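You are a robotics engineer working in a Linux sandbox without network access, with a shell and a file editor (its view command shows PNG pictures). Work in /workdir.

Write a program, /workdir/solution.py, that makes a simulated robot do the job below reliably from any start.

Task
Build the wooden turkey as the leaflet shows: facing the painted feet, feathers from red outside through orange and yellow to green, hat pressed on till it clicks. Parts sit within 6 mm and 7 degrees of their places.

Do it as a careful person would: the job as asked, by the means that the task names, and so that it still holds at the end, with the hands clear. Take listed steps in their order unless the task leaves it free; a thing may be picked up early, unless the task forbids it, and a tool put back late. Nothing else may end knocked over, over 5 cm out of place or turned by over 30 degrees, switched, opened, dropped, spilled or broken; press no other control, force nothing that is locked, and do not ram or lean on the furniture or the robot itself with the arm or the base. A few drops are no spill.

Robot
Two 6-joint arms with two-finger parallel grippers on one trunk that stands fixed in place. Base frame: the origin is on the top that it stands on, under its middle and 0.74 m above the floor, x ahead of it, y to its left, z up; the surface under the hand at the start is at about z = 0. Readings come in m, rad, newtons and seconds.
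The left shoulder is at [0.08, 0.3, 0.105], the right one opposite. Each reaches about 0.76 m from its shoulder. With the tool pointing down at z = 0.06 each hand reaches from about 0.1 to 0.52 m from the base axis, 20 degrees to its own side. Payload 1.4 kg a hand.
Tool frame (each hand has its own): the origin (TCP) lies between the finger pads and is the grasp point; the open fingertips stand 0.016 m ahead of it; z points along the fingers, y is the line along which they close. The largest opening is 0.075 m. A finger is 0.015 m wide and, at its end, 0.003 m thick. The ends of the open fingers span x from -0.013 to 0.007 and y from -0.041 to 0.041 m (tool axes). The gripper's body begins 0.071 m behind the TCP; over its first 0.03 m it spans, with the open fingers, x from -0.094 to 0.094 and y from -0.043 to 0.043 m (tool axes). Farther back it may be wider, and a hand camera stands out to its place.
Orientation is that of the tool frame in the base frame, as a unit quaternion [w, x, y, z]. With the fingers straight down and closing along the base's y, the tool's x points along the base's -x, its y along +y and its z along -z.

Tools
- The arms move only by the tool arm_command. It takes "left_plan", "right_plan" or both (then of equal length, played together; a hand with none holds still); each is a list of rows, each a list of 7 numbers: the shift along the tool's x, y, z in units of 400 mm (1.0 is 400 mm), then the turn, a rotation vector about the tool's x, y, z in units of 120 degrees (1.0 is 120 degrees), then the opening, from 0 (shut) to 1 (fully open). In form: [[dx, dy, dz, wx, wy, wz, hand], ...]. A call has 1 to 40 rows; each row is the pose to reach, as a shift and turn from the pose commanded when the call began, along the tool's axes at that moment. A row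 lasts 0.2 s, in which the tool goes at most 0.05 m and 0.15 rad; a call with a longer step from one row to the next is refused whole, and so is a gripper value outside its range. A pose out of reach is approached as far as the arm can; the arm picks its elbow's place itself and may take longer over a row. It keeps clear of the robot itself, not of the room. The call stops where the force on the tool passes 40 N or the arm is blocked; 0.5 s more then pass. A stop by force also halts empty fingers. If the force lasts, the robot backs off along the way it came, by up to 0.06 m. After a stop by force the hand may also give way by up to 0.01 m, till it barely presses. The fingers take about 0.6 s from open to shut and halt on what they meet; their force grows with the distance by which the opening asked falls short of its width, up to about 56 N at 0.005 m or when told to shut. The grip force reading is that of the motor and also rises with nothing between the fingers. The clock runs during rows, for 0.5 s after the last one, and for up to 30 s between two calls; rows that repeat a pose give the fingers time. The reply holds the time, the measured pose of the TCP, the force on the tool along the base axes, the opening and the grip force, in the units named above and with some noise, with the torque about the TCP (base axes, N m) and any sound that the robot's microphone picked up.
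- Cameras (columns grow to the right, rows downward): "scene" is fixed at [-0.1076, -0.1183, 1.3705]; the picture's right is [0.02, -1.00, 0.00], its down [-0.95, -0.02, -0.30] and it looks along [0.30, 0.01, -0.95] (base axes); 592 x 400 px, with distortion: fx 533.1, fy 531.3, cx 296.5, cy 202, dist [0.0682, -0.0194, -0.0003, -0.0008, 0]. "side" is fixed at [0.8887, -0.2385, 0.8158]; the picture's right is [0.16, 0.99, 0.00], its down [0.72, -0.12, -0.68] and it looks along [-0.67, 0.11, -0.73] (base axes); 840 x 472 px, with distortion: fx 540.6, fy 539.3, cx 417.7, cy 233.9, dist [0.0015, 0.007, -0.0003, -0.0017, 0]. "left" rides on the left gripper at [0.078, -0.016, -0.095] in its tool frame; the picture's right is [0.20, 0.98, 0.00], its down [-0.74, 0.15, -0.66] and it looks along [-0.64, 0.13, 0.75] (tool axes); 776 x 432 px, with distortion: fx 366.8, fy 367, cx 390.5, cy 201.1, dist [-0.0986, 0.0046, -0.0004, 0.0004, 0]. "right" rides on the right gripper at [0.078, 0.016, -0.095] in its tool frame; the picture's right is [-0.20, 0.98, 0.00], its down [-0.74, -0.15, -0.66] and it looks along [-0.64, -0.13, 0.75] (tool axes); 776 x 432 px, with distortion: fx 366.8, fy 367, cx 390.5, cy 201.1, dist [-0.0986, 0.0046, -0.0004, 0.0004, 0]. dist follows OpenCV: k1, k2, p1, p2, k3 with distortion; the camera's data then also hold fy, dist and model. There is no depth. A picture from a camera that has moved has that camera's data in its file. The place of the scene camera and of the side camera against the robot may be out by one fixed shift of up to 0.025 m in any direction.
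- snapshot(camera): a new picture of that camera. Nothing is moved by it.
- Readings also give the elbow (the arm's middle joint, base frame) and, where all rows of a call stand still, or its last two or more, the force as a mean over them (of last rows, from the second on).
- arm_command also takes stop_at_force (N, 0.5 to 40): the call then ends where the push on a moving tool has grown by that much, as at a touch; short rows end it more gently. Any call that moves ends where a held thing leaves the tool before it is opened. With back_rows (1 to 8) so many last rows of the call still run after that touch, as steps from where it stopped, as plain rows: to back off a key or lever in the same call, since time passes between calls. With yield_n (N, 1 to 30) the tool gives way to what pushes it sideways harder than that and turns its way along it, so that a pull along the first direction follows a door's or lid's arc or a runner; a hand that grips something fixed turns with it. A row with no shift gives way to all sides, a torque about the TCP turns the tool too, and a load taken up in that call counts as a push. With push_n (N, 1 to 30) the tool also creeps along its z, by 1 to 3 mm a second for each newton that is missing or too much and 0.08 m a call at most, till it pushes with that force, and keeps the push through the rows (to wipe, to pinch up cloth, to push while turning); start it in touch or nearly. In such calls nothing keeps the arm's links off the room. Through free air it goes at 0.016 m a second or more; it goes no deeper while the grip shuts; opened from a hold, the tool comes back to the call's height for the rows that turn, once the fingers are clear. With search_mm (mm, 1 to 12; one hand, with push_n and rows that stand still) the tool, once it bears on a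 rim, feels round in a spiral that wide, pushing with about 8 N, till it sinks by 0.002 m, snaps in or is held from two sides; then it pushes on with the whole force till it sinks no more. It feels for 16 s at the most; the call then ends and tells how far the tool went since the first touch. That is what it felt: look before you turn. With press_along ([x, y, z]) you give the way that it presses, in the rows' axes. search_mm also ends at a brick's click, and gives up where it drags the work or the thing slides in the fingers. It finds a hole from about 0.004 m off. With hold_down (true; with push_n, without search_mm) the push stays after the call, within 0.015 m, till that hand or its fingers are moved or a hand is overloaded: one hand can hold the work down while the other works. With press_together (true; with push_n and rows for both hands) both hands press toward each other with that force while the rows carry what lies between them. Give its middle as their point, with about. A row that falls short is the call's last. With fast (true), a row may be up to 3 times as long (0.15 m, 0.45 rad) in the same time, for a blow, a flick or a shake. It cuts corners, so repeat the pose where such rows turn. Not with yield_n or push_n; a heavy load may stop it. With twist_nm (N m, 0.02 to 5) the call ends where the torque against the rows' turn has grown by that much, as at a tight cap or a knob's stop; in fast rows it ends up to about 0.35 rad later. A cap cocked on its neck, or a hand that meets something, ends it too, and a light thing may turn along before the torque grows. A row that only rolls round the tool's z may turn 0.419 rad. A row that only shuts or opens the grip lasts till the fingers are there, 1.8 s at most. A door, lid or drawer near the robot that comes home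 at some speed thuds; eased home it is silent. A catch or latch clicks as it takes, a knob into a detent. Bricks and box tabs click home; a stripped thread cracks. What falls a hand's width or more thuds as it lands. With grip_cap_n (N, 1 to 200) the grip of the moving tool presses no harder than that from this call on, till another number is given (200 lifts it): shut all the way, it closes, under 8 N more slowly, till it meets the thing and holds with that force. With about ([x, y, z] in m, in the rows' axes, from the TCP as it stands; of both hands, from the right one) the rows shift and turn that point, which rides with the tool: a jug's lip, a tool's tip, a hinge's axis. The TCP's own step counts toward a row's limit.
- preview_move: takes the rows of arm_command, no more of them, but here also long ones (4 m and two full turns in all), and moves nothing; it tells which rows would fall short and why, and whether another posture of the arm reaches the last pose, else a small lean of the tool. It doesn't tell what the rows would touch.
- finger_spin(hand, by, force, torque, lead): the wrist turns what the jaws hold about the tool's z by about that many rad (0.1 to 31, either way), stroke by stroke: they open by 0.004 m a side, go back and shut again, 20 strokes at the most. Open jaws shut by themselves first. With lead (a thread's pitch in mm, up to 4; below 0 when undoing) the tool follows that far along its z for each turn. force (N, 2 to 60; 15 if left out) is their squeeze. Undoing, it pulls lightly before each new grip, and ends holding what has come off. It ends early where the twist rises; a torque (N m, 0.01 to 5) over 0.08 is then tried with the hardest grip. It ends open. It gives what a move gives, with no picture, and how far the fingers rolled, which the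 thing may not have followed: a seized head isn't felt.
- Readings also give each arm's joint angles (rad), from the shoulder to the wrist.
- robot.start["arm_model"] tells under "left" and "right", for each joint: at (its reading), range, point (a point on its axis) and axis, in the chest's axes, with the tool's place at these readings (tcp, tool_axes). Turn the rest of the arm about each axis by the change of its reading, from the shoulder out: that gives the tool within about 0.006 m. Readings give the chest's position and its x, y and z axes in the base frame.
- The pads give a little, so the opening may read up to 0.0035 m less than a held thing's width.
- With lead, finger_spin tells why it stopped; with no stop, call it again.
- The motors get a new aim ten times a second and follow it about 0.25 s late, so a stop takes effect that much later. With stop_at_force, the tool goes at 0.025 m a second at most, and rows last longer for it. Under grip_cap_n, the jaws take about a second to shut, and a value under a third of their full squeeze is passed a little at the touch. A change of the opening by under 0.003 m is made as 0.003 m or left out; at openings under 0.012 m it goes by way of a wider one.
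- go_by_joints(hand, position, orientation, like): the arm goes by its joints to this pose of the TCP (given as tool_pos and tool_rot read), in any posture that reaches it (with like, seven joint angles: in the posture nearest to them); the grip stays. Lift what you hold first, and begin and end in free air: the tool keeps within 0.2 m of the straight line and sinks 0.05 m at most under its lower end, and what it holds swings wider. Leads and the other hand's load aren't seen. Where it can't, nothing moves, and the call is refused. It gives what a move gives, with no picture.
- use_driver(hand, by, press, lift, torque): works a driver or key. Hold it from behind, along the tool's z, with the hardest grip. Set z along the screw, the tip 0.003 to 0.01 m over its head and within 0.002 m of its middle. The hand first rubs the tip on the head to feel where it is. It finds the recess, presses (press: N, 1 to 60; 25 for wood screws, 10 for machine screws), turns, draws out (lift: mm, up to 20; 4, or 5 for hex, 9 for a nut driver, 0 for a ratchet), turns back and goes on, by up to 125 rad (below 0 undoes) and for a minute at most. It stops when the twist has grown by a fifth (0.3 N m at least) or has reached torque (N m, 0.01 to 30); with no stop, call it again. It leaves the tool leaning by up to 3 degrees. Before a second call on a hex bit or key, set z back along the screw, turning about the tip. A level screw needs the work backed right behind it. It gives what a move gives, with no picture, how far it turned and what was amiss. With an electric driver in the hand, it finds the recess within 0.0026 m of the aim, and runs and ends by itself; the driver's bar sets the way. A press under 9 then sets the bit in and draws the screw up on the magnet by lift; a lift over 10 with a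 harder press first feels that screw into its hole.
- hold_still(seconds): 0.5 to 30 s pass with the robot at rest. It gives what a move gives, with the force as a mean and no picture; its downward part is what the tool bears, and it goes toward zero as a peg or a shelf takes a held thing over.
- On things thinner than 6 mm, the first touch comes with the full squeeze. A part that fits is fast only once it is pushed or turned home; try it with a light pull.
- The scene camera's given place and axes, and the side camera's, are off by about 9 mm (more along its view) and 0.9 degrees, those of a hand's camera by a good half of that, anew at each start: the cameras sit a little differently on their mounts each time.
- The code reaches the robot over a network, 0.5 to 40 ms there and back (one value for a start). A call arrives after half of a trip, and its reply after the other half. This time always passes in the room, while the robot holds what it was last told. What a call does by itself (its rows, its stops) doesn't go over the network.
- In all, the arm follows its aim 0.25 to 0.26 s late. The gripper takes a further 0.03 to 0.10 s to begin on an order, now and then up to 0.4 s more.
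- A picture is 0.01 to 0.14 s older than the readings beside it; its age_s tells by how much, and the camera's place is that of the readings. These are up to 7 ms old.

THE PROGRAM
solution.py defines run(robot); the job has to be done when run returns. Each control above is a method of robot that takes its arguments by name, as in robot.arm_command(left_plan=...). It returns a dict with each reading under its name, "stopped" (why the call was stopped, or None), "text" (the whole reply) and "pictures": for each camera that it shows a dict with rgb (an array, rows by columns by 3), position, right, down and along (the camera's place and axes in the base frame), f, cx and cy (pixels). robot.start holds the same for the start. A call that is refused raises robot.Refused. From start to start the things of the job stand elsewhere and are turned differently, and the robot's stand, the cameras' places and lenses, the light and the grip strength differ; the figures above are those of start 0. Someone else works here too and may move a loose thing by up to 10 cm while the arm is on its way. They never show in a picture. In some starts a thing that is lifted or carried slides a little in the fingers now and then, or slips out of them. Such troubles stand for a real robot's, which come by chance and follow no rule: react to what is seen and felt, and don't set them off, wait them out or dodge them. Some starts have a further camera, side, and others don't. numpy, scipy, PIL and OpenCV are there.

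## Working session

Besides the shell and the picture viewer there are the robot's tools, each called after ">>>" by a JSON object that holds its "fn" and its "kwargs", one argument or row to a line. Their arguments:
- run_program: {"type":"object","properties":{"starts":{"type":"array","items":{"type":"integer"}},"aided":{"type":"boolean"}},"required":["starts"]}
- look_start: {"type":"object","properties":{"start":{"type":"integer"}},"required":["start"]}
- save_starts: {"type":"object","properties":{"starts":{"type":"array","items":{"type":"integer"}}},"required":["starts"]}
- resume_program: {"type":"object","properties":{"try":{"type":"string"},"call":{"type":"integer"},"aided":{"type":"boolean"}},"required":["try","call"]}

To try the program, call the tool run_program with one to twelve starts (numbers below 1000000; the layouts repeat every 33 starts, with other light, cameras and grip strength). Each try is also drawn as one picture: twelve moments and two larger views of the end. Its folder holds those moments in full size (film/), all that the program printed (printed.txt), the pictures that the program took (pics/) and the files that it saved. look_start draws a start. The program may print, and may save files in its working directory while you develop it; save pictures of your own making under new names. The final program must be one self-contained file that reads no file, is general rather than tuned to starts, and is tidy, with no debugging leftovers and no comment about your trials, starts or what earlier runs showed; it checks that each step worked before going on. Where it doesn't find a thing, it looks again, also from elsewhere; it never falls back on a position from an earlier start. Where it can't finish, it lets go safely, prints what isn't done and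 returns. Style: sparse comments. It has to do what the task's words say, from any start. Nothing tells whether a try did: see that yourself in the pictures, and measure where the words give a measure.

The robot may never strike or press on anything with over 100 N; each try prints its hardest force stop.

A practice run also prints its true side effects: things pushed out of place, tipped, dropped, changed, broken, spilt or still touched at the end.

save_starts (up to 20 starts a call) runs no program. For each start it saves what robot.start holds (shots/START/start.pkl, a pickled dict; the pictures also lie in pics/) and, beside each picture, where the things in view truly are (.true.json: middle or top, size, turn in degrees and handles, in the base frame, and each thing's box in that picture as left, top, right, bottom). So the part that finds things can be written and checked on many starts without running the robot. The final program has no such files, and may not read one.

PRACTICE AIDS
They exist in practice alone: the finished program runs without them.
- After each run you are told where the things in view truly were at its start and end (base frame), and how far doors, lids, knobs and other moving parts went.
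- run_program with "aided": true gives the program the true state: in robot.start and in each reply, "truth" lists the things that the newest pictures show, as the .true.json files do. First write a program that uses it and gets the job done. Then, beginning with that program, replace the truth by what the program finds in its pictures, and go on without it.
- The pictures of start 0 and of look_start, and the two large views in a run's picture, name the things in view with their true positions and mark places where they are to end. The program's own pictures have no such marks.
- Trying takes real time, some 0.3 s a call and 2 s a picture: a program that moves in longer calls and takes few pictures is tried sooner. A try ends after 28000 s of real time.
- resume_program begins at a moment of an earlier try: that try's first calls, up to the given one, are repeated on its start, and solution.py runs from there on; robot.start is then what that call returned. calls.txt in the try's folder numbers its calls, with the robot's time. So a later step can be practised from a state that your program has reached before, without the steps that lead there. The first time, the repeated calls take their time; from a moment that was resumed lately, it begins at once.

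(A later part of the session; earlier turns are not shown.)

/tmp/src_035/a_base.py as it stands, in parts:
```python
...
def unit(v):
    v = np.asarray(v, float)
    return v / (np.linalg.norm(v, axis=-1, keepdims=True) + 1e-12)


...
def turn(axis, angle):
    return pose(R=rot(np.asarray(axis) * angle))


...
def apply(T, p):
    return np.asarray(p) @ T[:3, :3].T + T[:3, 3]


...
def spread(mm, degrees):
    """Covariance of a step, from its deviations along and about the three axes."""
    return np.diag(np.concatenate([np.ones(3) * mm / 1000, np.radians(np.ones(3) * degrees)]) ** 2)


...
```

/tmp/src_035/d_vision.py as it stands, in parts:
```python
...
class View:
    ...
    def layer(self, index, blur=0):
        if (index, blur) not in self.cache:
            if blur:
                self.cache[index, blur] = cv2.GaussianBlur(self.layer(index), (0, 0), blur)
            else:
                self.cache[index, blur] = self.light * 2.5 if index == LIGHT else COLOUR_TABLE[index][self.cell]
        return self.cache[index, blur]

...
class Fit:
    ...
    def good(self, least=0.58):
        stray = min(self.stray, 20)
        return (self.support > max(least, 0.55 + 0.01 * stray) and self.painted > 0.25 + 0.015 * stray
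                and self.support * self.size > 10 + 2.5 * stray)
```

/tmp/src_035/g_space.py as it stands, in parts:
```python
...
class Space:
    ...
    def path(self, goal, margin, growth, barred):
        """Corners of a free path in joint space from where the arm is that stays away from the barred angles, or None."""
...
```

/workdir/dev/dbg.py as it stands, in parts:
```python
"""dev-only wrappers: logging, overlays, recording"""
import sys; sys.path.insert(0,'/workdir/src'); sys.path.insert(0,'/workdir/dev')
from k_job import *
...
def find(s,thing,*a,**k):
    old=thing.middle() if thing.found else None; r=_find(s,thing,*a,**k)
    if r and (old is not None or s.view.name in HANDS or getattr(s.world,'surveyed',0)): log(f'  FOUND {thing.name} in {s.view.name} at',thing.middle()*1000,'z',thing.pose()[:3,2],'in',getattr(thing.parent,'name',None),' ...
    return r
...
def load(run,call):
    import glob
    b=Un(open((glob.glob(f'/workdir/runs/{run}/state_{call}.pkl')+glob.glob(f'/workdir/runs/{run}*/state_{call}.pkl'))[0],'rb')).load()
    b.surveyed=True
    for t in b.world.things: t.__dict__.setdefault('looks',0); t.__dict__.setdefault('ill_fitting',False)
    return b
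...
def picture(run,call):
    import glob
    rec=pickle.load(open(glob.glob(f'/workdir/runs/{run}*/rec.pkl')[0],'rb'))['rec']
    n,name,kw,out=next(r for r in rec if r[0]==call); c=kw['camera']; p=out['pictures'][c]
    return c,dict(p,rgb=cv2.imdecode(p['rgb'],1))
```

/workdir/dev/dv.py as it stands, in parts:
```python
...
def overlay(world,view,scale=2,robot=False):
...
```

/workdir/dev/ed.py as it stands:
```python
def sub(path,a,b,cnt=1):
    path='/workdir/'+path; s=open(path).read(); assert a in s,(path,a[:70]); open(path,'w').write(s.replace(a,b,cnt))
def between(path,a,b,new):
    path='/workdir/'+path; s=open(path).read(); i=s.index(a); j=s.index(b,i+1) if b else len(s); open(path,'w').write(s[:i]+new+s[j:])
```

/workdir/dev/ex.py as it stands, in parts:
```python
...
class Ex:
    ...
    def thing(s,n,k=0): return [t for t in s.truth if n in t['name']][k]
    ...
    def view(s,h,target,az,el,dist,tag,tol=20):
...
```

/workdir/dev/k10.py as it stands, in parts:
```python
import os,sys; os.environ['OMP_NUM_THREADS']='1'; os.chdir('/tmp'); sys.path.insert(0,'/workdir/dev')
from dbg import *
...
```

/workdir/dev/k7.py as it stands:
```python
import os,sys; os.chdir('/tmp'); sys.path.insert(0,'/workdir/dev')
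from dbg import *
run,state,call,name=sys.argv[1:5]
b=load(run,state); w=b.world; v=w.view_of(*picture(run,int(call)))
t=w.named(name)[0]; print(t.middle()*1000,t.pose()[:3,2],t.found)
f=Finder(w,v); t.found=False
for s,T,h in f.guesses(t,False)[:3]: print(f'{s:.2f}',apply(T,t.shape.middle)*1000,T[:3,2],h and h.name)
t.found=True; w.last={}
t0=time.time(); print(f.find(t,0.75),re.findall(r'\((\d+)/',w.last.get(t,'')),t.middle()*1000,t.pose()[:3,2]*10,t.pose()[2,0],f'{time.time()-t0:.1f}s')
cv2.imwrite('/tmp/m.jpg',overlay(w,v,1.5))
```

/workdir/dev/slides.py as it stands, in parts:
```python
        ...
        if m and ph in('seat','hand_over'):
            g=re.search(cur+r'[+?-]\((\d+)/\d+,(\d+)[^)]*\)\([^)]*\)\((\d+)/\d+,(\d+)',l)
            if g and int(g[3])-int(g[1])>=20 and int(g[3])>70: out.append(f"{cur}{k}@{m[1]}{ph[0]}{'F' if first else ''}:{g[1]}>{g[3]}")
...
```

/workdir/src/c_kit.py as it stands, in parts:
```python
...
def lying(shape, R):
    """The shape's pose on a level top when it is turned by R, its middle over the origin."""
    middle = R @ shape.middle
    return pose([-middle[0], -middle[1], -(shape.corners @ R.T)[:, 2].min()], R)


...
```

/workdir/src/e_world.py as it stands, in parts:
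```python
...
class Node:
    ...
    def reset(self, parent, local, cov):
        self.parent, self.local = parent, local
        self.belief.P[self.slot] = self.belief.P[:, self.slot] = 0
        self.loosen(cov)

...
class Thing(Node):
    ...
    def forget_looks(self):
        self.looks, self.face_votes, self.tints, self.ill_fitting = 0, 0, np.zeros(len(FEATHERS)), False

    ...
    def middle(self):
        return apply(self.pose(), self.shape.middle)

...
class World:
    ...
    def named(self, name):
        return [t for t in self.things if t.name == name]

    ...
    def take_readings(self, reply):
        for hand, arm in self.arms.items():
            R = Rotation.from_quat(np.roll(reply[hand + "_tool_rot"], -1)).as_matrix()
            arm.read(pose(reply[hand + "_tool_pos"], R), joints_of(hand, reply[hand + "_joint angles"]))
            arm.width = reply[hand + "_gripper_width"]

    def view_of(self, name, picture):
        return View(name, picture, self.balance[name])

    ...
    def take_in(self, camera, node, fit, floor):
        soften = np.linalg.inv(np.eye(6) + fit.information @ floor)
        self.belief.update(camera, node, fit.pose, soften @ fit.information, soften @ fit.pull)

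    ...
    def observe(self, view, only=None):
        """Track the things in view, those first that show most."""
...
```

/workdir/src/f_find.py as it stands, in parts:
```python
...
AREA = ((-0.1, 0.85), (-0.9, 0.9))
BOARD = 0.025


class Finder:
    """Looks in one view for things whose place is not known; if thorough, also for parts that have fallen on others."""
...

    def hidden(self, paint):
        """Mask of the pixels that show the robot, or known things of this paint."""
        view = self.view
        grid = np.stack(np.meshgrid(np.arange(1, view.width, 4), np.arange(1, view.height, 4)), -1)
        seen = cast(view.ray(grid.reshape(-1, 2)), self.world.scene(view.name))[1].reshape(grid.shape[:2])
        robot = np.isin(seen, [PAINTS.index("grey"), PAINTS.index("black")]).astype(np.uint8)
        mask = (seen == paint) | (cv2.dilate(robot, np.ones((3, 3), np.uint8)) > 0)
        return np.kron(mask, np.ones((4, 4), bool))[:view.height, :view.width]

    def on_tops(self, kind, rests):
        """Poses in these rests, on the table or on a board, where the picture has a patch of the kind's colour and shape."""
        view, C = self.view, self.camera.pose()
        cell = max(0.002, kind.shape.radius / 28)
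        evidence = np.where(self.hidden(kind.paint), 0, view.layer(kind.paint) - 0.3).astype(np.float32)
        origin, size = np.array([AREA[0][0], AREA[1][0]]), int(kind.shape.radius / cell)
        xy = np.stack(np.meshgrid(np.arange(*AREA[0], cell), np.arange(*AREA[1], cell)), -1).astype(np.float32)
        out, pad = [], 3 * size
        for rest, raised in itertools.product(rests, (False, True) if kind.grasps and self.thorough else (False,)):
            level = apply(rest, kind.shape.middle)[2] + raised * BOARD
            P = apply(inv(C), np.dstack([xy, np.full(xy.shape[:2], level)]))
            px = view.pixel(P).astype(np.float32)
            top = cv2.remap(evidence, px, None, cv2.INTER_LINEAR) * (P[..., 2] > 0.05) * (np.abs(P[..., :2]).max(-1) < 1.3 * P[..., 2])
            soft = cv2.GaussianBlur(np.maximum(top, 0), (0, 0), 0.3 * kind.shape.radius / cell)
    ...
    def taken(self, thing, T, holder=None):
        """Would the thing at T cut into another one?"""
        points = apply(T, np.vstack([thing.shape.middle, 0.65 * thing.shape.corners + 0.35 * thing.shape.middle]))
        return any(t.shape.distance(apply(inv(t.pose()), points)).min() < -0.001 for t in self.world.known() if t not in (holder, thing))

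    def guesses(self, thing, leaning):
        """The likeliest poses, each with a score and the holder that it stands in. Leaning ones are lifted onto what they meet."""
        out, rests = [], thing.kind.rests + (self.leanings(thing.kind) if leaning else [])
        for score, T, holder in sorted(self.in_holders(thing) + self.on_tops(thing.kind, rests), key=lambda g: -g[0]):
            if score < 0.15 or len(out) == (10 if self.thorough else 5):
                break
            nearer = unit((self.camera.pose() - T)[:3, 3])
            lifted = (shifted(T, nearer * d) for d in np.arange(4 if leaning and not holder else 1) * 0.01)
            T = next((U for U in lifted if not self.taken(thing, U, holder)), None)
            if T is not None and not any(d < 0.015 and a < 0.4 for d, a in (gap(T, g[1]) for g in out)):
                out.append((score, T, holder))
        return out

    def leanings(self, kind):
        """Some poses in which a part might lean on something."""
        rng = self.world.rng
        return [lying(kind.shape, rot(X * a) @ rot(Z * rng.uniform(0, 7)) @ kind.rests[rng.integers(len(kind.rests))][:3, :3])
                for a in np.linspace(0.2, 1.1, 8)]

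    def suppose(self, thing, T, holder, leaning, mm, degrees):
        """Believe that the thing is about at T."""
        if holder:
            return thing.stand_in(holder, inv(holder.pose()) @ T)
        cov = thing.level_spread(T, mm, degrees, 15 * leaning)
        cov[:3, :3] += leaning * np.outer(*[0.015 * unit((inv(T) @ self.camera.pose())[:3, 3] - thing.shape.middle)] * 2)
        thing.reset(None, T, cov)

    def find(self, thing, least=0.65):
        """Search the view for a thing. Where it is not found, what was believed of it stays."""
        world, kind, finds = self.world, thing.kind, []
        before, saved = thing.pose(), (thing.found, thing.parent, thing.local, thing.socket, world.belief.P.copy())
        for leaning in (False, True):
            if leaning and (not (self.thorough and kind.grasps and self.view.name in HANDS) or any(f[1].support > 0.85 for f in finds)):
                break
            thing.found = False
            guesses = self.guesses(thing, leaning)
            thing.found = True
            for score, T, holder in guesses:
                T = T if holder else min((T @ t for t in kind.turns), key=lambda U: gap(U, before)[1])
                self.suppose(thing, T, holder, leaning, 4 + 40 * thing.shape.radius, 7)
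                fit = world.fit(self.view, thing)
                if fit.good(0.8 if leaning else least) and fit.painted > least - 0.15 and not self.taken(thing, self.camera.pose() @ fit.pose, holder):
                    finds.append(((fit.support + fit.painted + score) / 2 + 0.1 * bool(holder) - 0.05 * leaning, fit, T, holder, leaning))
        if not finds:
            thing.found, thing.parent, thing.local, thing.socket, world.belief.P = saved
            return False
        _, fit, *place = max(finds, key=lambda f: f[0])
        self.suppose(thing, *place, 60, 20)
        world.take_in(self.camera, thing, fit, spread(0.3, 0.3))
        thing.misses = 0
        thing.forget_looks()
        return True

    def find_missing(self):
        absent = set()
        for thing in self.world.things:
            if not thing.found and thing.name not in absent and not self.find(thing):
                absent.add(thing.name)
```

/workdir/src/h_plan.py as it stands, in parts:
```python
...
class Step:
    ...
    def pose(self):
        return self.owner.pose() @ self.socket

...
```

View /tmp/m.jpg

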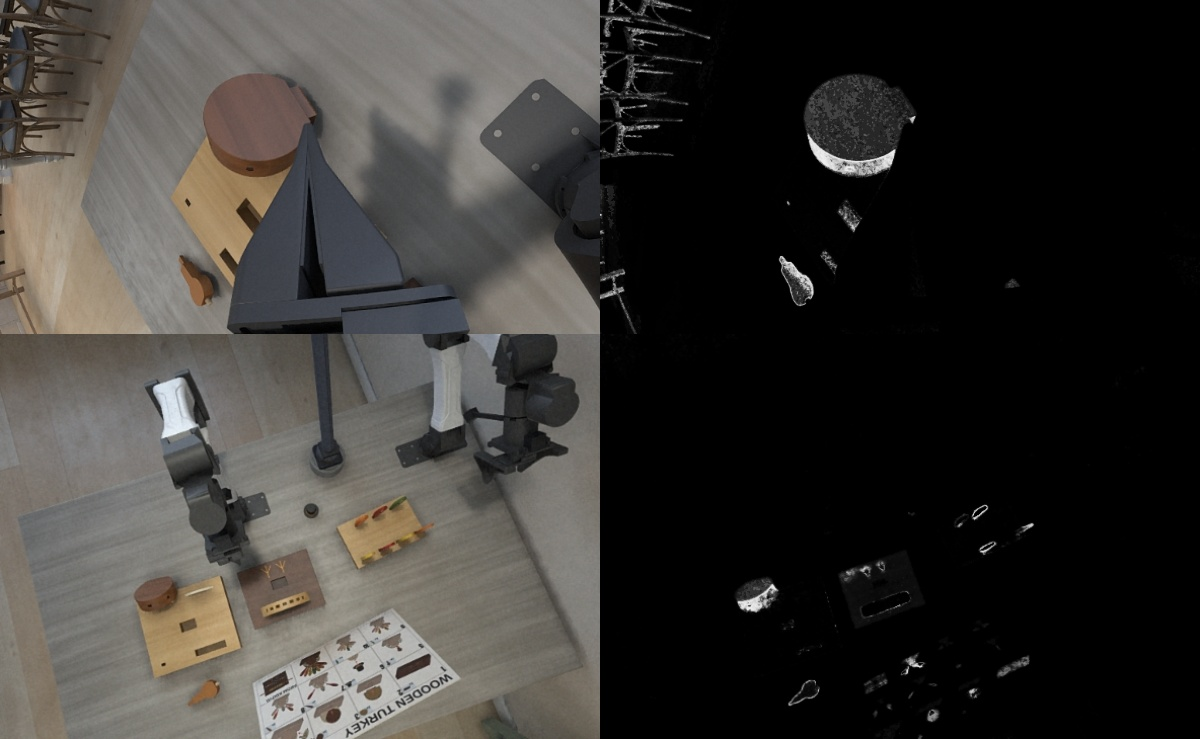

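```bash
cd /workdir; python3 - <<'EOF'
import sys; sys.path.insert(0,'dev')
from ed import *
sub('src/f_find.py',"BOARD = 0.025\n",'BOARD = 0.025\nWITH_SHEEN = {"body": ("stand",), "head": ("body", "stand")}\n')
sub('src/f_find.py','''    def hidden(self, paint):
        """Mask of the pixels that show the robot, or known things of this paint."""''','''    def hidden(self, paints):
        """Mask of the pixels that show the robot, or known things of these paints."""''')
sub('src/f_find.py',"mask = (seen == paint) |","mask = np.isin(seen, paints) |")
sub('src/f_find.py',"        evidence = np.where(self.hidden(kind.paint), 0, view.layer(kind.paint) - 0.3).astype(np.float32)\n",
'''        paints = [kind.paint] + [PAINTS.index(p) for p in WITH_SHEEN.get(PAINTS[kind.paint], ()) if self.thorough]
        evidence = np.where(self.hidden(paints), 0, np.max([view.layer(p) for p in paints], 0) - 0.3).astype(np.float32)
''')
EOF
for c in 92 93 96 99 102; do python3 dev/k7.py 035_start24 91 $c body | tail -1; done; sed -i "s/^b=load(run,state); w=b.world; v=/b=load(run,state); w=b.world\nrec=pickle.load(open(__import__('glob').glob(f'\/workdir\/runs\/{run}*\/rec.pkl')[0],'rb'))['rec']; [w.take_readings(r[3]) for r in rec if int(state.rstrip('r'))<r[0]<int(call) and r[1] in ('arm_command','go_by_joints')]\nv=/" dev/k7.py; for c in 96 99 102; do python3 dev/k7.py 035_start24 91 $c body | tail -1; done;  python3 dev/k7.py 035_start23 462 465 red | tail -1
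```

```text
False ['50', '57', '45', '39', '37', '46', '49', '39', '52', '43'] [ 166.7 -509.9  161.8] [-1.9  3.7  9.1] 0.31038088875300723 0.7s
False ['36', '36', '36', '29', '35', '31', '26', '37', '23', '21'] [ 166.7 -509.9  161.8] [-1.9  3.7  9.1] 0.31038088875300723 0.8s
False ['29', '22', '32', '32'] [ 166.7 -509.9  161.8] [-1.9  3.7  9.1] 0.31038088875300723 3.6s
False [] [ 166.7 -509.9  161.8] [-1.9  3.7  9.1] 0.31038088875300723 3.2s
False [] [ 166.7 -509.9  161.8] [-1.9  3.7  9.1] 0.31038088875300723 3.4s
False ['18', '15', '25', '22', '16', '17', '19', '34', '13', '9', '28', '46', '20', '35', '45', '26', '37', '25', '25', '33'] [ 166.7 -509.9  161.8] [-1.9  3.7  9.1] 0.31038088875300723 4.3s
False ['30', '27', '35', '26', '30', '8', '26', '32', '22', '19', '11', '28', '17', '51', '37', '34', '24', '18', '42', '41'] [ 166.7 -509.9  161.8] [-1.9  3.7  9.1] 0.31038088875300723 3.9s
False ['15', '11', '14', '9', '15', '23', '26', '20', '21', '25', '10', '13', '10', '14', '2', '2', '14', '21', '28', '19'] [ 166.7 -509.9  161.8] [-1.9  3.7  9.1] 0.31038088875300723 4.6s
False ['65', '36', '32', '65', '28', '53', '70', '99', '60', '52', '24', '99', '30', '25', '65', '99'] [410.   98.7  76.1] [ 0.3  0.2 10. ] -0.002126572021267745 2.0s
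```

```bash
cd /workdir; cat > dev/k7.py <<'EOF'
import os,sys,glob; os.environ['OMP_NUM_THREADS']='1'; os.chdir('/tmp'); sys.path.insert(0,'/workdir/dev')
from dbg import *
run,state,call,name=sys.argv[1:5]
b=load(run,state); w=b.world
rec=pickle.load(open(glob.glob(f'/workdir/runs/{run}*/rec.pkl')[0],'rb'))['rec']
for r in rec:
    if int(state.rstrip('r'))<r[0]<int(call) and r[1] in ('arm_command','go_by_joints'): w.take_readings(r[3])
v=w.view_of(*picture(run,int(call)))
t=sorted(w.named(name),key=lambda t:(t.found,bool(t.parent)))[0]; print(t.middle()*1000,t.pose()[:3,2],t.found)
t.found=False; w.observe(v); f=Finder(w,v)
if len(sys.argv)>5:
  for lean in (False,True):
    for s,T,h in f.guesses(t,lean): print(lean,f'{s:.2f}',apply(T,t.shape.middle)*1000,T[:3,2]*10,T[:3,1]*10,h and h.name)
w.last={}
t0=time.time(); print(f.find(t,0.75),re.findall(r'\((\d+)/',w.last.get(t,'')),t.middle()*1000,t.pose()[:3,2]*10,t.pose()[:3,1]*10,f'{time.time()-t0:.1f}s')
cv2.imwrite('/tmp/m.jpg',overlay(w,v,1.5))
EOF
python3 dev/k7.py 035_start24 91 96 body v;  python3 dev/k7.py 035_start23 462 465 red | tail -1;  python3 dev/k7.py 035_start23 462 470 red | tail -1
```

```text
[ 166.7 -509.9  161.8] [-0.2  0.4  0.9] False
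False 0.74 [ 199.6 -516.9   79. ] [ 0.  0. 10.] [-9.5  3.1  0. ] None
False 0.74 [ 199.6 -520.9   79. ] [ 0.  0. 10.] [ 0. 10.  0.] None
False 0.70 [ 199.6 -514.8   79. ] [ 0.  0. 10.] [-7.4  6.7  0. ] None
False 0.70 [ 201.6 -525.    79. ] [ 0.  0. 10.] [-2.1 -9.8  0. ] None
False 0.69 [ 195.5 -520.9   79. ] [ 0.  0. 10.] [-4.1  9.1  0. ] None
False 0.67 [ 193.5 -516.9   79. ] [ 0.  0. 10.] [-9.9 -1.   0. ] None
False 0.64 [ 209.8 -549.5   53. ] [ 0.  0. 10.] [-4.1 -9.1  0. ] None
False 0.64 [ 205.7 -543.4   53. ] [ 0.  0. 10.] [-9.9 -1.   0. ] None
False 0.60 [ 232.2 -553.5   43.9] [-4.1 -9.1  0. ] [ 0.  0. 10.] None
False 0.59 [ 199.6 -551.5   53. ] [ 0.  0. 10.] [-8.7 -5.   0. ] None
True 0.85 [ 216.3 -537.3   61.3] [ 0.  0. 10.] [-4.1  9.1  0. ] None
True 0.84 [ 212.3 -535.3   61.4] [ 0.  0. 10.] [-7.4  6.7  0. ] None
True 0.77 [ 216.3 -537.3   61.3] [ 0.  0. 10.] [-9.5  3.1  0. ] None
True 0.77 [ 214.3 -539.3   61.3] [ 0.  0. 10.] [ 0. 10.  0.] None
True 0.74 [ 199.6 -516.9   79. ] [ 0.  0. 10.] [-9.5  3.1  0. ] None
True 0.74 [ 199.6 -520.9   79. ] [ 0.  0. 10.] [ 0. 10.  0.] None
True 0.70 [ 199.6 -514.8   79. ] [ 0.  0. 10.] [-7.4  6.7  0. ] None
True 0.70 [ 201.6 -525.    79. ] [ 0.  0. 10.] [-2.1 -9.8  0. ] None
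True 0.69 [ 195.5 -520.9   79. ] [ 0.  0. 10.] [-4.1  9.1  0. ] None
True 0.69 [ 212.3 -543.3   61.3] [ 0.  0. 10.] [-2.1 -9.8  0. ] None
False ['24', '14', '25', '15', '22', '20', '21', '18', '39', '10', '36', '44', '44', '32', '27', '33', '29', '23', '25', '37'] [ 166.7 -509.9  161.8] [-1.9  3.7  9.1] [ 9.4 -2.   2.8] 4.3s
True ['77', '70', '37', '40', '41', '78', '84', '32', '69', '31', '99', '73', '99', '32', '37', '25', '26', '18', '99', '98'] [309.5  -1.   14. ] [-2.2  9.7  1.4] [ 2.9  2.  -9.4] 2.1s
True ['73', '27', '74', '38', '44', '45', '55', '99', '20', '23', '21', '41'] [310.9  -1.9  14.8] [-2.2  9.6  1.6] [ 2.6  2.2 -9.4] 1.5s
```

```bash
cd /workdir; python3 - <<'EOF'
import sys; sys.path.insert(0,'dev')
from ed import *
sub('src/f_find.py',"out, rests = [], thing.kind.rests + (self.leanings(thing.kind) if leaning else [])","out, rests = [], self.leanings(thing.kind) if leaning else thing.kind.rests")
between('src/f_find.py','    def leanings','    def suppose','''    def leanings(self, kind):
        """Some poses in which a fallen part might lean on something."""
        rng, rests = self.world.rng, [rest[:3, :3] for rest in kind.rests if rest[2, 2] < 0.99]
        return [lying(kind.shape, rot(X * a) @ rot(Z * rng.uniform(0, 7)) @ rests[k % len(rests)])
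                for k, a in enumerate(np.linspace(0, 1, 14) ** 1.3)]

''')
EOF
python3 dev/k7.py 035_start24 91 96 body v | tail -11; for c in 99 102 115; do python3 dev/k7.py 035_start24 91 $c body | tail -1; done;  python3 dev/k7.py 035_start23 462 465 red | tail -1;  python3 dev/k7.py 035_start23 462 470 red | tail -1; python3 dev/k7.py 035_start20 89 92 body | tail -1
```

```text
True 0.64 [ 220.  -549.5   49.5] [0.9 9.7 2.4] [-7.8 -0.8  6.2] None
True 0.64 [ 217.3 -536.3   62.3] [ 5.1 -5.9  6.3] [-5.7  3.3  7.6] None
True 0.64 [ 213.8 -541.3   52.7] [4.9 3.  8.2] [-8.4 -0.9  5.4] None
True 0.64 [ 220.9 -543.5   53.5] [ 7.  -3.3  6.3] [-6.5  0.7  7.6] None
True 0.64 [ 220.  -547.4   49.5] [4.7 8.5 2.4] [-7.5  2.4  6.2] None
True 0.63 [ 214.3 -538.7   62.1] [ 0.7 -7.7  6.3] [-2.7  6.   7.6] None
True 0.63 [ 215.4 -537.7   67.5] [ 7.3 -6.7  1.4] [-1.3  0.7  9.9] None
True 0.63 [ 214.8 -540.4   60.8] [-8.5 -5.2  0.6] [-1.8  4.   9. ] None
True 0.63 [ 213.9 -536.8   67.3] [ 1.9 -9.7  1.4] [-0.6  1.4  9.9] None
True 0.63 [ 215.9 -534.2   71.2] [ 9.8 -1.7 -1. ] [1.3 1.7 9.8] None
False ['24', '13', '25', '15', '22', '17', '21', '18', '39', '10', '67', '74', '64', '58', '36', '66', '51', '62', '58', '50'] [ 166.7 -509.9  161.8] [-1.9  3.7  9.1] [ 9.4 -2.   2.8] 5.2s
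False ['29', '23', '24', '37', '31', '12', '28', '31', '30', '12', '21', '18', '19', '33', '24', '17', '15', '63', '61', '46'] [ 166.7 -509.9  161.8] [-1.9  3.7  9.1] [ 9.4 -2.   2.8] 4.6s
True ['13', '11', '20', '21', '27', '21', '19', '15', '25', '20', '24', '32', '58', '23', '81', '83', '67', '90', '8', '80'] [ 220.6 -545.2   48.1] [ 6.3 -1.4  7.6] [ 7.7 -0.2 -6.4] 5.4s
True ['15', '20', '33', '17', '60', '33', '80', '40', '76', '40', '57', '57', '24', '47'] [ 220.6 -545.4   49.9] [ 6.1 -2.6  7.5] [ 7.7 -0.3 -6.4] 3.2s
True ['77', '70', '37', '40', '41', '78', '84', '32', '69', '31', '99', '17', '99', '71', '99', '99', '86', '25', '23', '90'] [309.5  -1.2  14.4] [-2.1  9.6  1.6] [ 2.9  2.2 -9.3] 2.8s
True ['73', '27', '98', '97', '80', '89', '96', '61', '55', '99', '40', '83'] [309.9  -1.6  14.9] [-2.2  9.6  1.6] [ 2.6  2.2 -9.4] 2.0s
False ['21', '19', '15', '19', '17', '24', '46', '19', '43', '37', '57', '62', '58', '55', '55', '49', '45', '58', '56', '35'] [ 264.5 -399.2   43.9] [10.  -0.9  0. ] [  0.   0. -10.] 6.0s
```

```bash
cd /workdir; python3 - <<'EOF'
import sys; sys.path.insert(0,'dev')
from ed import *
between('src/f_find.py','    def find(self','    def find_missing','''    def rolls(self, thing, tries):
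        """The best try so far, rolled in the part's own plane: a round part shows little of that."""
        about, out = pose(thing.shape.middle), []
        for _, _, fit, *_ in sorted(tries, key=lambda t: -t[0])[:1]:
            out += [(0.5, self.camera.pose() @ fit.pose @ about @ turn(Y, rad(a)) @ inv(about), None) for a in range(0, 360, 24)]
        return out if thing.name == "body" else []

    def find(self, thing, least=0.65):
        """Search the view for a thing. Where it is not found, what was believed of it stays."""
        world, kind, tries = self.world, thing.kind, []
        before, saved = thing.pose(), (thing.found, thing.parent, thing.local, thing.socket, world.belief.P.copy())
        for stage in range(3 if self.thorough and kind.grasps and self.view.name in HANDS else 1):
            if any(valid and fit.support > (0.85 if stage == 1 else 0.95) for _, valid, fit, *_ in tries):
                break
            thing.found, leaning = False, stage > 0
            guesses = self.guesses(thing, leaning) if stage < 2 else self.rolls(thing, tries)
            thing.found = True
            for score, T, holder in guesses:
                T = T if holder else min((T @ t for t in kind.turns), key=lambda U: gap(U, before)[1])
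                self.suppose(thing, T, holder, leaning, 4 + 40 * thing.shape.radius, 7)
                fit = world.fit(self.view, thing)
                if fit.size:
                    valid = (fit.good(0.8 if leaning else least) and fit.painted > least - 0.15
                             and not self.taken(thing, self.camera.pose() @ fit.pose, holder))
                    tries.append(((fit.support + fit.painted + score) / 2 + 0.1 * bool(holder) - 0.05 * leaning, valid, fit, T, holder, leaning))
        _, valid, fit, *place = max(tries, key=lambda t: t[0] + t[1], default=(0, False, None))
        if not valid:
            thing.found, thing.parent, thing.local, thing.socket, world.belief.P = saved
            return False
        self.suppose(thing, *place, 60, 20)
        world.take_in(self.camera, thing, fit, spread(0.3, 0.3))
        thing.misses = 0
        thing.forget_looks()
        return True

''')
sub('src/f_find.py','''        """The best try so far, rolled in the part's own plane: a round part shows little of that."""
        about, out = pose(thing.shape.middle), []
        for _, _, fit, *_ in sorted(tries, key=lambda t: -t[0])[:1]:
            out += [(0.5, self.camera.pose() @ fit.pose @ about @ turn(Y, rad(a)) @ inv(about), None) for a in range(0, 360, 24)]
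        return out if thing.name == "body" else []
''','''        """The best try so far for the round body, rolled in its own plane."""
        if thing.name != "body" or not tries:
            return []
        T, axle = self.camera.pose() @ max(tries, key=lambda t: t[0])[2].pose, at(0, 0, 42)
        return [(0.6, T @ axle @ turn(Y, rad(a)) @ inv(axle), None) for a in range(0, 360, 24)]
''')
sub('src/f_find.py',"key=lambda t: t[0] + t[1], default","key=lambda t: (t[1], t[0]), default")
EOF
for c in 96 99 102 115; do python3 dev/k7.py 035_start24 91 $c body | tail -1; done; python3 dev/k7.py 035_start20 89 92 body | tail -1; grep -o "turkey body middle[^;]*;" runs/035_start24/*.txt | tail -1
```

```text
False ['24', '14', '26', '17', '22', '18', '22', '18', '37', '8', '73', '61', '75', '41', '53', '60', '49', '60', '55', '66', '69', '52', '45', '61', '55', '38', '41', '38', '48', '53', '46', '47', '43', '58', '55'] [ 166.7 -509.9  161.8] [-1.9  3.7  9.1] [ 9.4 -2.   2.8] 6.1s
False ['29', '23', '24', '37', '31', '12', '28', '31', '30', '12', '21', '18', '19', '33', '24', '17', '15', '63', '61', '46', '65', '42', '38', '30', '46', '68', '46', '37', '38', '43', '41', '45', '40', '45', '49'] [ 166.7 -509.9  161.8] [-1.9  3.7  9.1] [ 9.4 -2.   2.8] 5.3s
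True ['13', '11', '20', '21', '27', '21', '19', '15', '25', '20', '24', '32', '58', '23', '81', '83', '67', '90', '8', '80', '92', '84', '59', '52', '46', '57', '57', '76', '81', '80', '82', '82', '66', '82', '62'] [ 220.6 -545.2   48.3] [ 6.3 -1.5  7.6] [ 7.7 -0.2 -6.4] 6.5s
True ['15', '20', '33', '17', '60', '33', '80', '40', '76', '40', '57', '57', '24', '47', '90', '70', '90', '90', '68', '71', '61', '65', '58', '62', '54', '63', '81', '76', '63'] [ 221.6 -542.9   50. ] [ 2.3 -9.2  3.1] [ 7.7 -0.2 -6.4] 3.9s
False ['21', '19', '15', '19', '17', '24', '46', '19', '43', '37', '57', '62', '58', '55', '55', '49', '45', '58', '56', '35', '62', '55', '63', '62', '57', '14', '54', '60', '57', '47', '51', '46', '57', '50', '54'] [ 264.5 -399.2   43.9] [10.  -0.9  0. ] [  0.   0. -10.] 5.7s
```

```bash
cd /workdir; cat > /tmp/t.py <<'EOF'
import os,sys,glob; os.environ['OMP_NUM_THREADS']='1'; os.chdir('/tmp'); sys.path.insert(0,'/workdir/dev')
from dbg import *
ims=[]
for run,state,call in (('035_start20','89',92),('035_start24','91',96)):
    b=load(run,state); w=b.world
    rec=pickle.load(open(glob.glob(f'/workdir/runs/{run}*/rec.pkl')[0],'rb'))['rec']
    for r in rec:
        if int(state)<r[0]<int(call) and r[1] in ('arm_command','go_by_joints'): w.take_readings(r[3])
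    v=w.view_of(*picture(run,int(call))); t=w.named('body')[0]; t.found=False; w.observe(v); f=Finder(w,v)
    fits=[]; of=w.fit
    def fit(view,thing):
        r=of(view,thing); fits.append(r); return r
    w.fit=fit; f.find(t); best=max(fits,key=lambda r:r.support); w.fit=of
    t.found=True; t.reset(None,f.camera.pose()@best.pose,spread(0.1,0.1)); print(best.support,best.stray,best.surprise,t.middle()*1000,t.pose()[:3,2],t.pose()[:3,1]); ims.append(overlay(w,v,1.2))
    for k in range(4):
        f.suppose(t,f.camera.pose()@best.pose,None,0.5,3,7); best=w.fit(v,t); print('  again',best.support,best.stray)
cv2.imwrite('/tmp/m.jpg',np.vstack(ims))
EOF
python3 /tmp/t.py
```

```text
0.6329631794272356 9.97379775311359 1.1989055828399278 [ 268.3 -400.4   35.3] [0.9 0.1 0.5] [ 0.5 -0.2 -0.8]
  again 0.41576673866090713 7.6658959609856785
  again 0.5285412262156448 7.500812097345529
  again 0.6482465462274177 7.574761508879792
  again 0.5744562186279978 7.664402958152475
0.7450390859891761 8.011955839932975 4.106910594965196 [ 224.3 -544.4   49.2] [ 0.7 -0.2  0.7] [ 0.6 -0.4 -0.7]
  again 0.7344665885111372 4.940782001807186
  again 0.729404690318701 4.862343775705844
  again 0.7780533168009919 4.891232219992908
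  again 0.7656540607563546 4.8837686071293005
```

View /tmp/m.jpg

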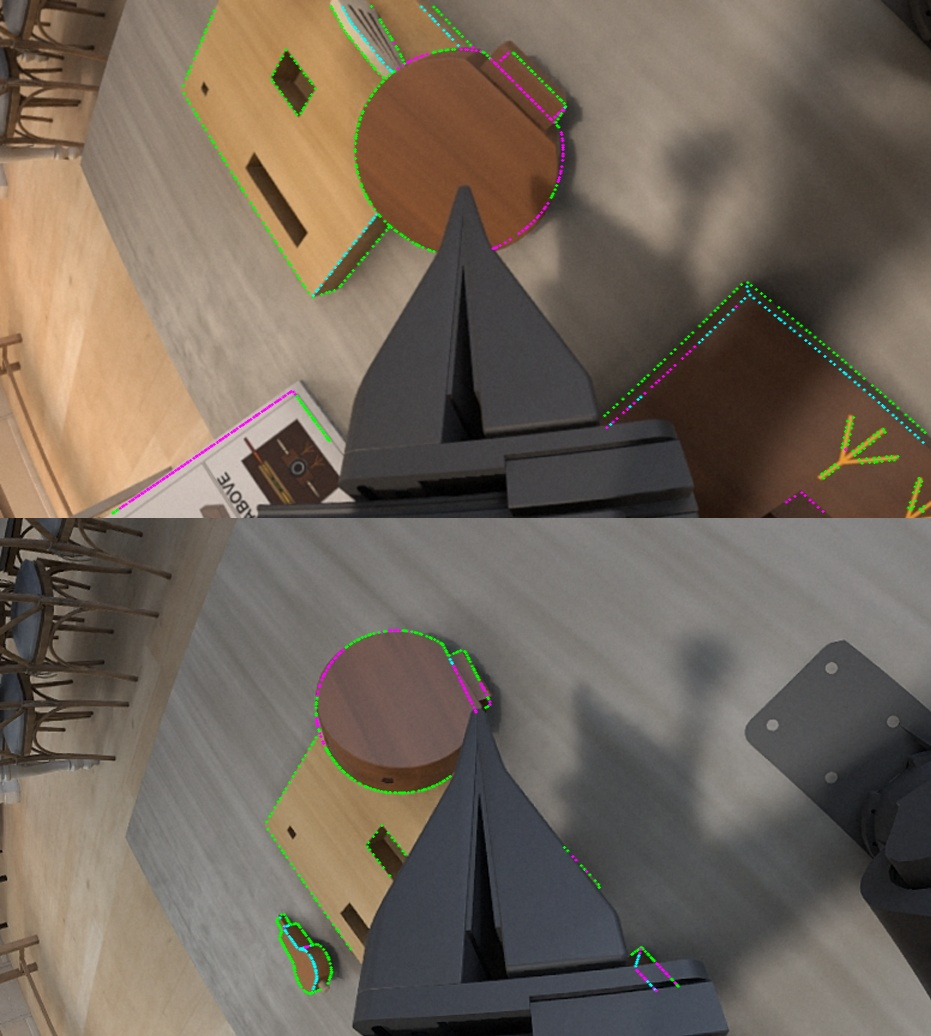

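```bash
cd /workdir; python3 - <<'EOF'
import sys; sys.path.insert(0,'dev')
from ed import *
between('src/f_find.py','    def rolls(self','    def find(self','''    def shaken(self, thing, tries):
        """The best try so far, turned this way and that, if it is anywhere near fitting."""
        merit, _, fit, *_ = max(tries, key=lambda t: t[0], default=(0, False, None))
        about = pose(thing.shape.middle)
        return [(0.6, self.camera.pose() @ fit.pose @ about @ pose(R=rot(0.5 * unit(w))) @ inv(about), None)
                for w in self.world.rng.normal(size=(12, 3)) if merit > 0.7]

''')
sub('src/f_find.py',"self.rolls(thing, tries)","self.shaken(thing, tries)")
sub('src/f_find.py',"for stage in range(3 if","for stage in range(4 if")
EOF
for c in 96 99 102 115; do python3 dev/k7.py 035_start24 91 $c body | tail -1; done; python3 dev/k7.py 035_start20 89 92 body | tail -1
```

```text
True ['24', '14', '26', '17', '22', '18', '22', '18', '37', '8', '73', '61', '75', '41', '53', '60', '49', '60', '55', '66', '97', '96', '69', '69', '63', '96', '51', '66', '47', '50', '96', '65'] [ 220.8 -545.    49.8] [ 6.2 -2.   7.6] [ 7.7 -0.2 -6.4] 5.5s
False ['29', '23', '24', '37', '31', '12', '28', '31', '30', '12', '21', '18', '19', '33', '24', '17', '15', '63', '61', '46'] [ 166.7 -509.9  161.8] [-1.9  3.7  9.1] [ 9.4 -2.   2.8] 4.4s
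True ['13', '11', '20', '21', '27', '21', '19', '15', '25', '20', '24', '32', '58', '23', '81', '83', '67', '90', '8', '80', '47', '22', '35', '30', '33', '35', '31', '65', '27', '29', '76', '76', '82', '78', '17', '84', '40', '41', '41', '23', '31', '79', '71', '72'] [ 220.4 -544.9   49.2] [ 6.2 -2.2  7.5] [ 7.6 -0.2 -6.5] 6.1s
True ['15', '20', '33', '17', '60', '33', '80', '40', '76', '40', '57', '57', '24', '47', '14', '29', '75', '32', '24', '17', '15', '12', '29', '7', '9', '54', '33', '21', '49', '19', '39', '59', '20', '21', '48', '25', '42', '18'] [ 220.6 -545.4   49.9] [ 6.1 -2.6  7.5] [ 7.7 -0.3 -6.4] 4.0s
False ['21', '19', '15', '19', '17', '24', '46', '19', '43', '37', '57', '62', '58', '55', '55', '49', '45', '58', '56', '35', '37', '51', '29', '52', '40', '49', '55', '55', '48', '40', '54', '30', '37', '37', '29', '54', '56', '18', '50', '46', '32', '33', '54', '55'] [ 264.5 -399.2   43.9] [10.  -0.9  0. ] [  0.   0. -10.] 6.0s
```

```bash
cd /workdir; grep "survey done" runs/03[2-5]*/log.txt | grep -v "\[\]" | cut -c1-120; ls shots | tr '\n' ' '; sed -n 1,60p dev/sim.py | cut -c1-220; dev/stub "drop=0.3"
```

```text
runs/032_start2/log.txt:survey done; missing ['body']
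runs/035_start22/log.txt:survey done; missing ['wing']
0 1 10 11 12 13 14 15 16 17 18 2 20 21 22 23 24 25 27 28 29 3 30 4 40 5 52 6 8 9 """kinematic dry run of the whole job on true layouts"""
import os,sys; os.chdir('/tmp'); sys.path.insert(0,'/workdir/dev')
from p1 import *
from k_job import *
import traceback
np.set_printoptions(precision=1,suppress=True,linewidth=250)
class R:
    class Refused(Exception): pass
class Fake(Builder):
    def __init__(s,n):
        s.robot=R(); R.start=pickle.load(open(f'/workdir/shots/{n}/start.pkl','rb')); Builder.__init__(s,s.robot)
        s.world=true_world(n); s.arms=s.world.arms; s.steps=build_steps(s.world); s.notes=[]; s.rows=0; s.line=head(n,s.world); s.n=n
        s.world.named('head')[0].face_votes=1
    def look(s,camera,only=None): s.seen={t:True for t in s.world.things}
    def scan(s,v): pass
    def know_aim(s,h): pass
    def relax(s,h): pass
    def press(s,*a): s.clicked=True
    def set_fingers(s,h,w):
        a=s.arms[h]; a.width=w if w else s.closing.grasp.width-0.001
    def close_on(s,t,h): s.closing=h; super().close_on(t,h)
    def follow(s,hand,legs,pace,touching=False):
        a=s.arms[hand]; Q=np.concatenate(legs); s.rows+=sweep(np.diff(Q,axis=0)).sum()
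        sp=Space(s.world,hand); o=clearance(slackened(a.shapes(Q))[8:],slackened(sp.other.shapes()),0.1).min()
        if o<0.02: s.notes.append(f'[arms {o*1000:.0f} {traceback.extract_stack()[-3].name}]'+(f' {hand} {np.degrees(Q[-1]).round()} other {np.degrees(sp.other.angles()).round()} {s.line[-6:]}\n' if os.environ.get('V') e
        for _ in range(3): a.read(forward(hand,q:=Q[-1]-a.bend(a.torques)-a.slack),q)
    def hand_over(s,t,m): s.line+='>'; super().hand_over(t,m)
    def carry_out(s,st):
        s.line+=' '+st.name[:2]
        try: super().carry_out(st)
        except Mishap as e:
            s.line+='!'; s.notes.append(f'{st.name}: {e} in {[f.name for f in traceback.extract_tb(e.__traceback__)[2:]]}'); raise
    def travel(s,hand,goal):
        try: super().travel(hand,goal)
        except Mishap:
            from dbg import Pk
            Pk(open(f'/tmp/nofree_{s.n}_{len(s.notes)}.pkl','wb')).dump((s.world,hand,goal)); raise
if __name__=='__main__':
  import builtins; P=print
  for n in map(int,sys.argv[1:]):
    b=Fake(n); t0=time.time(); builtins.print=lambda *a,**k:None
    try: b.build(); b.finish()
    except Exception: b.notes.append(traceback.format_exc())
    P(b.line,'OPEN' if b.open_steps() else '',f'{time.time()-t0:.0f}s sweep {b.rows:.0f}',*dict.fromkeys(b.notes),flush=True)
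```

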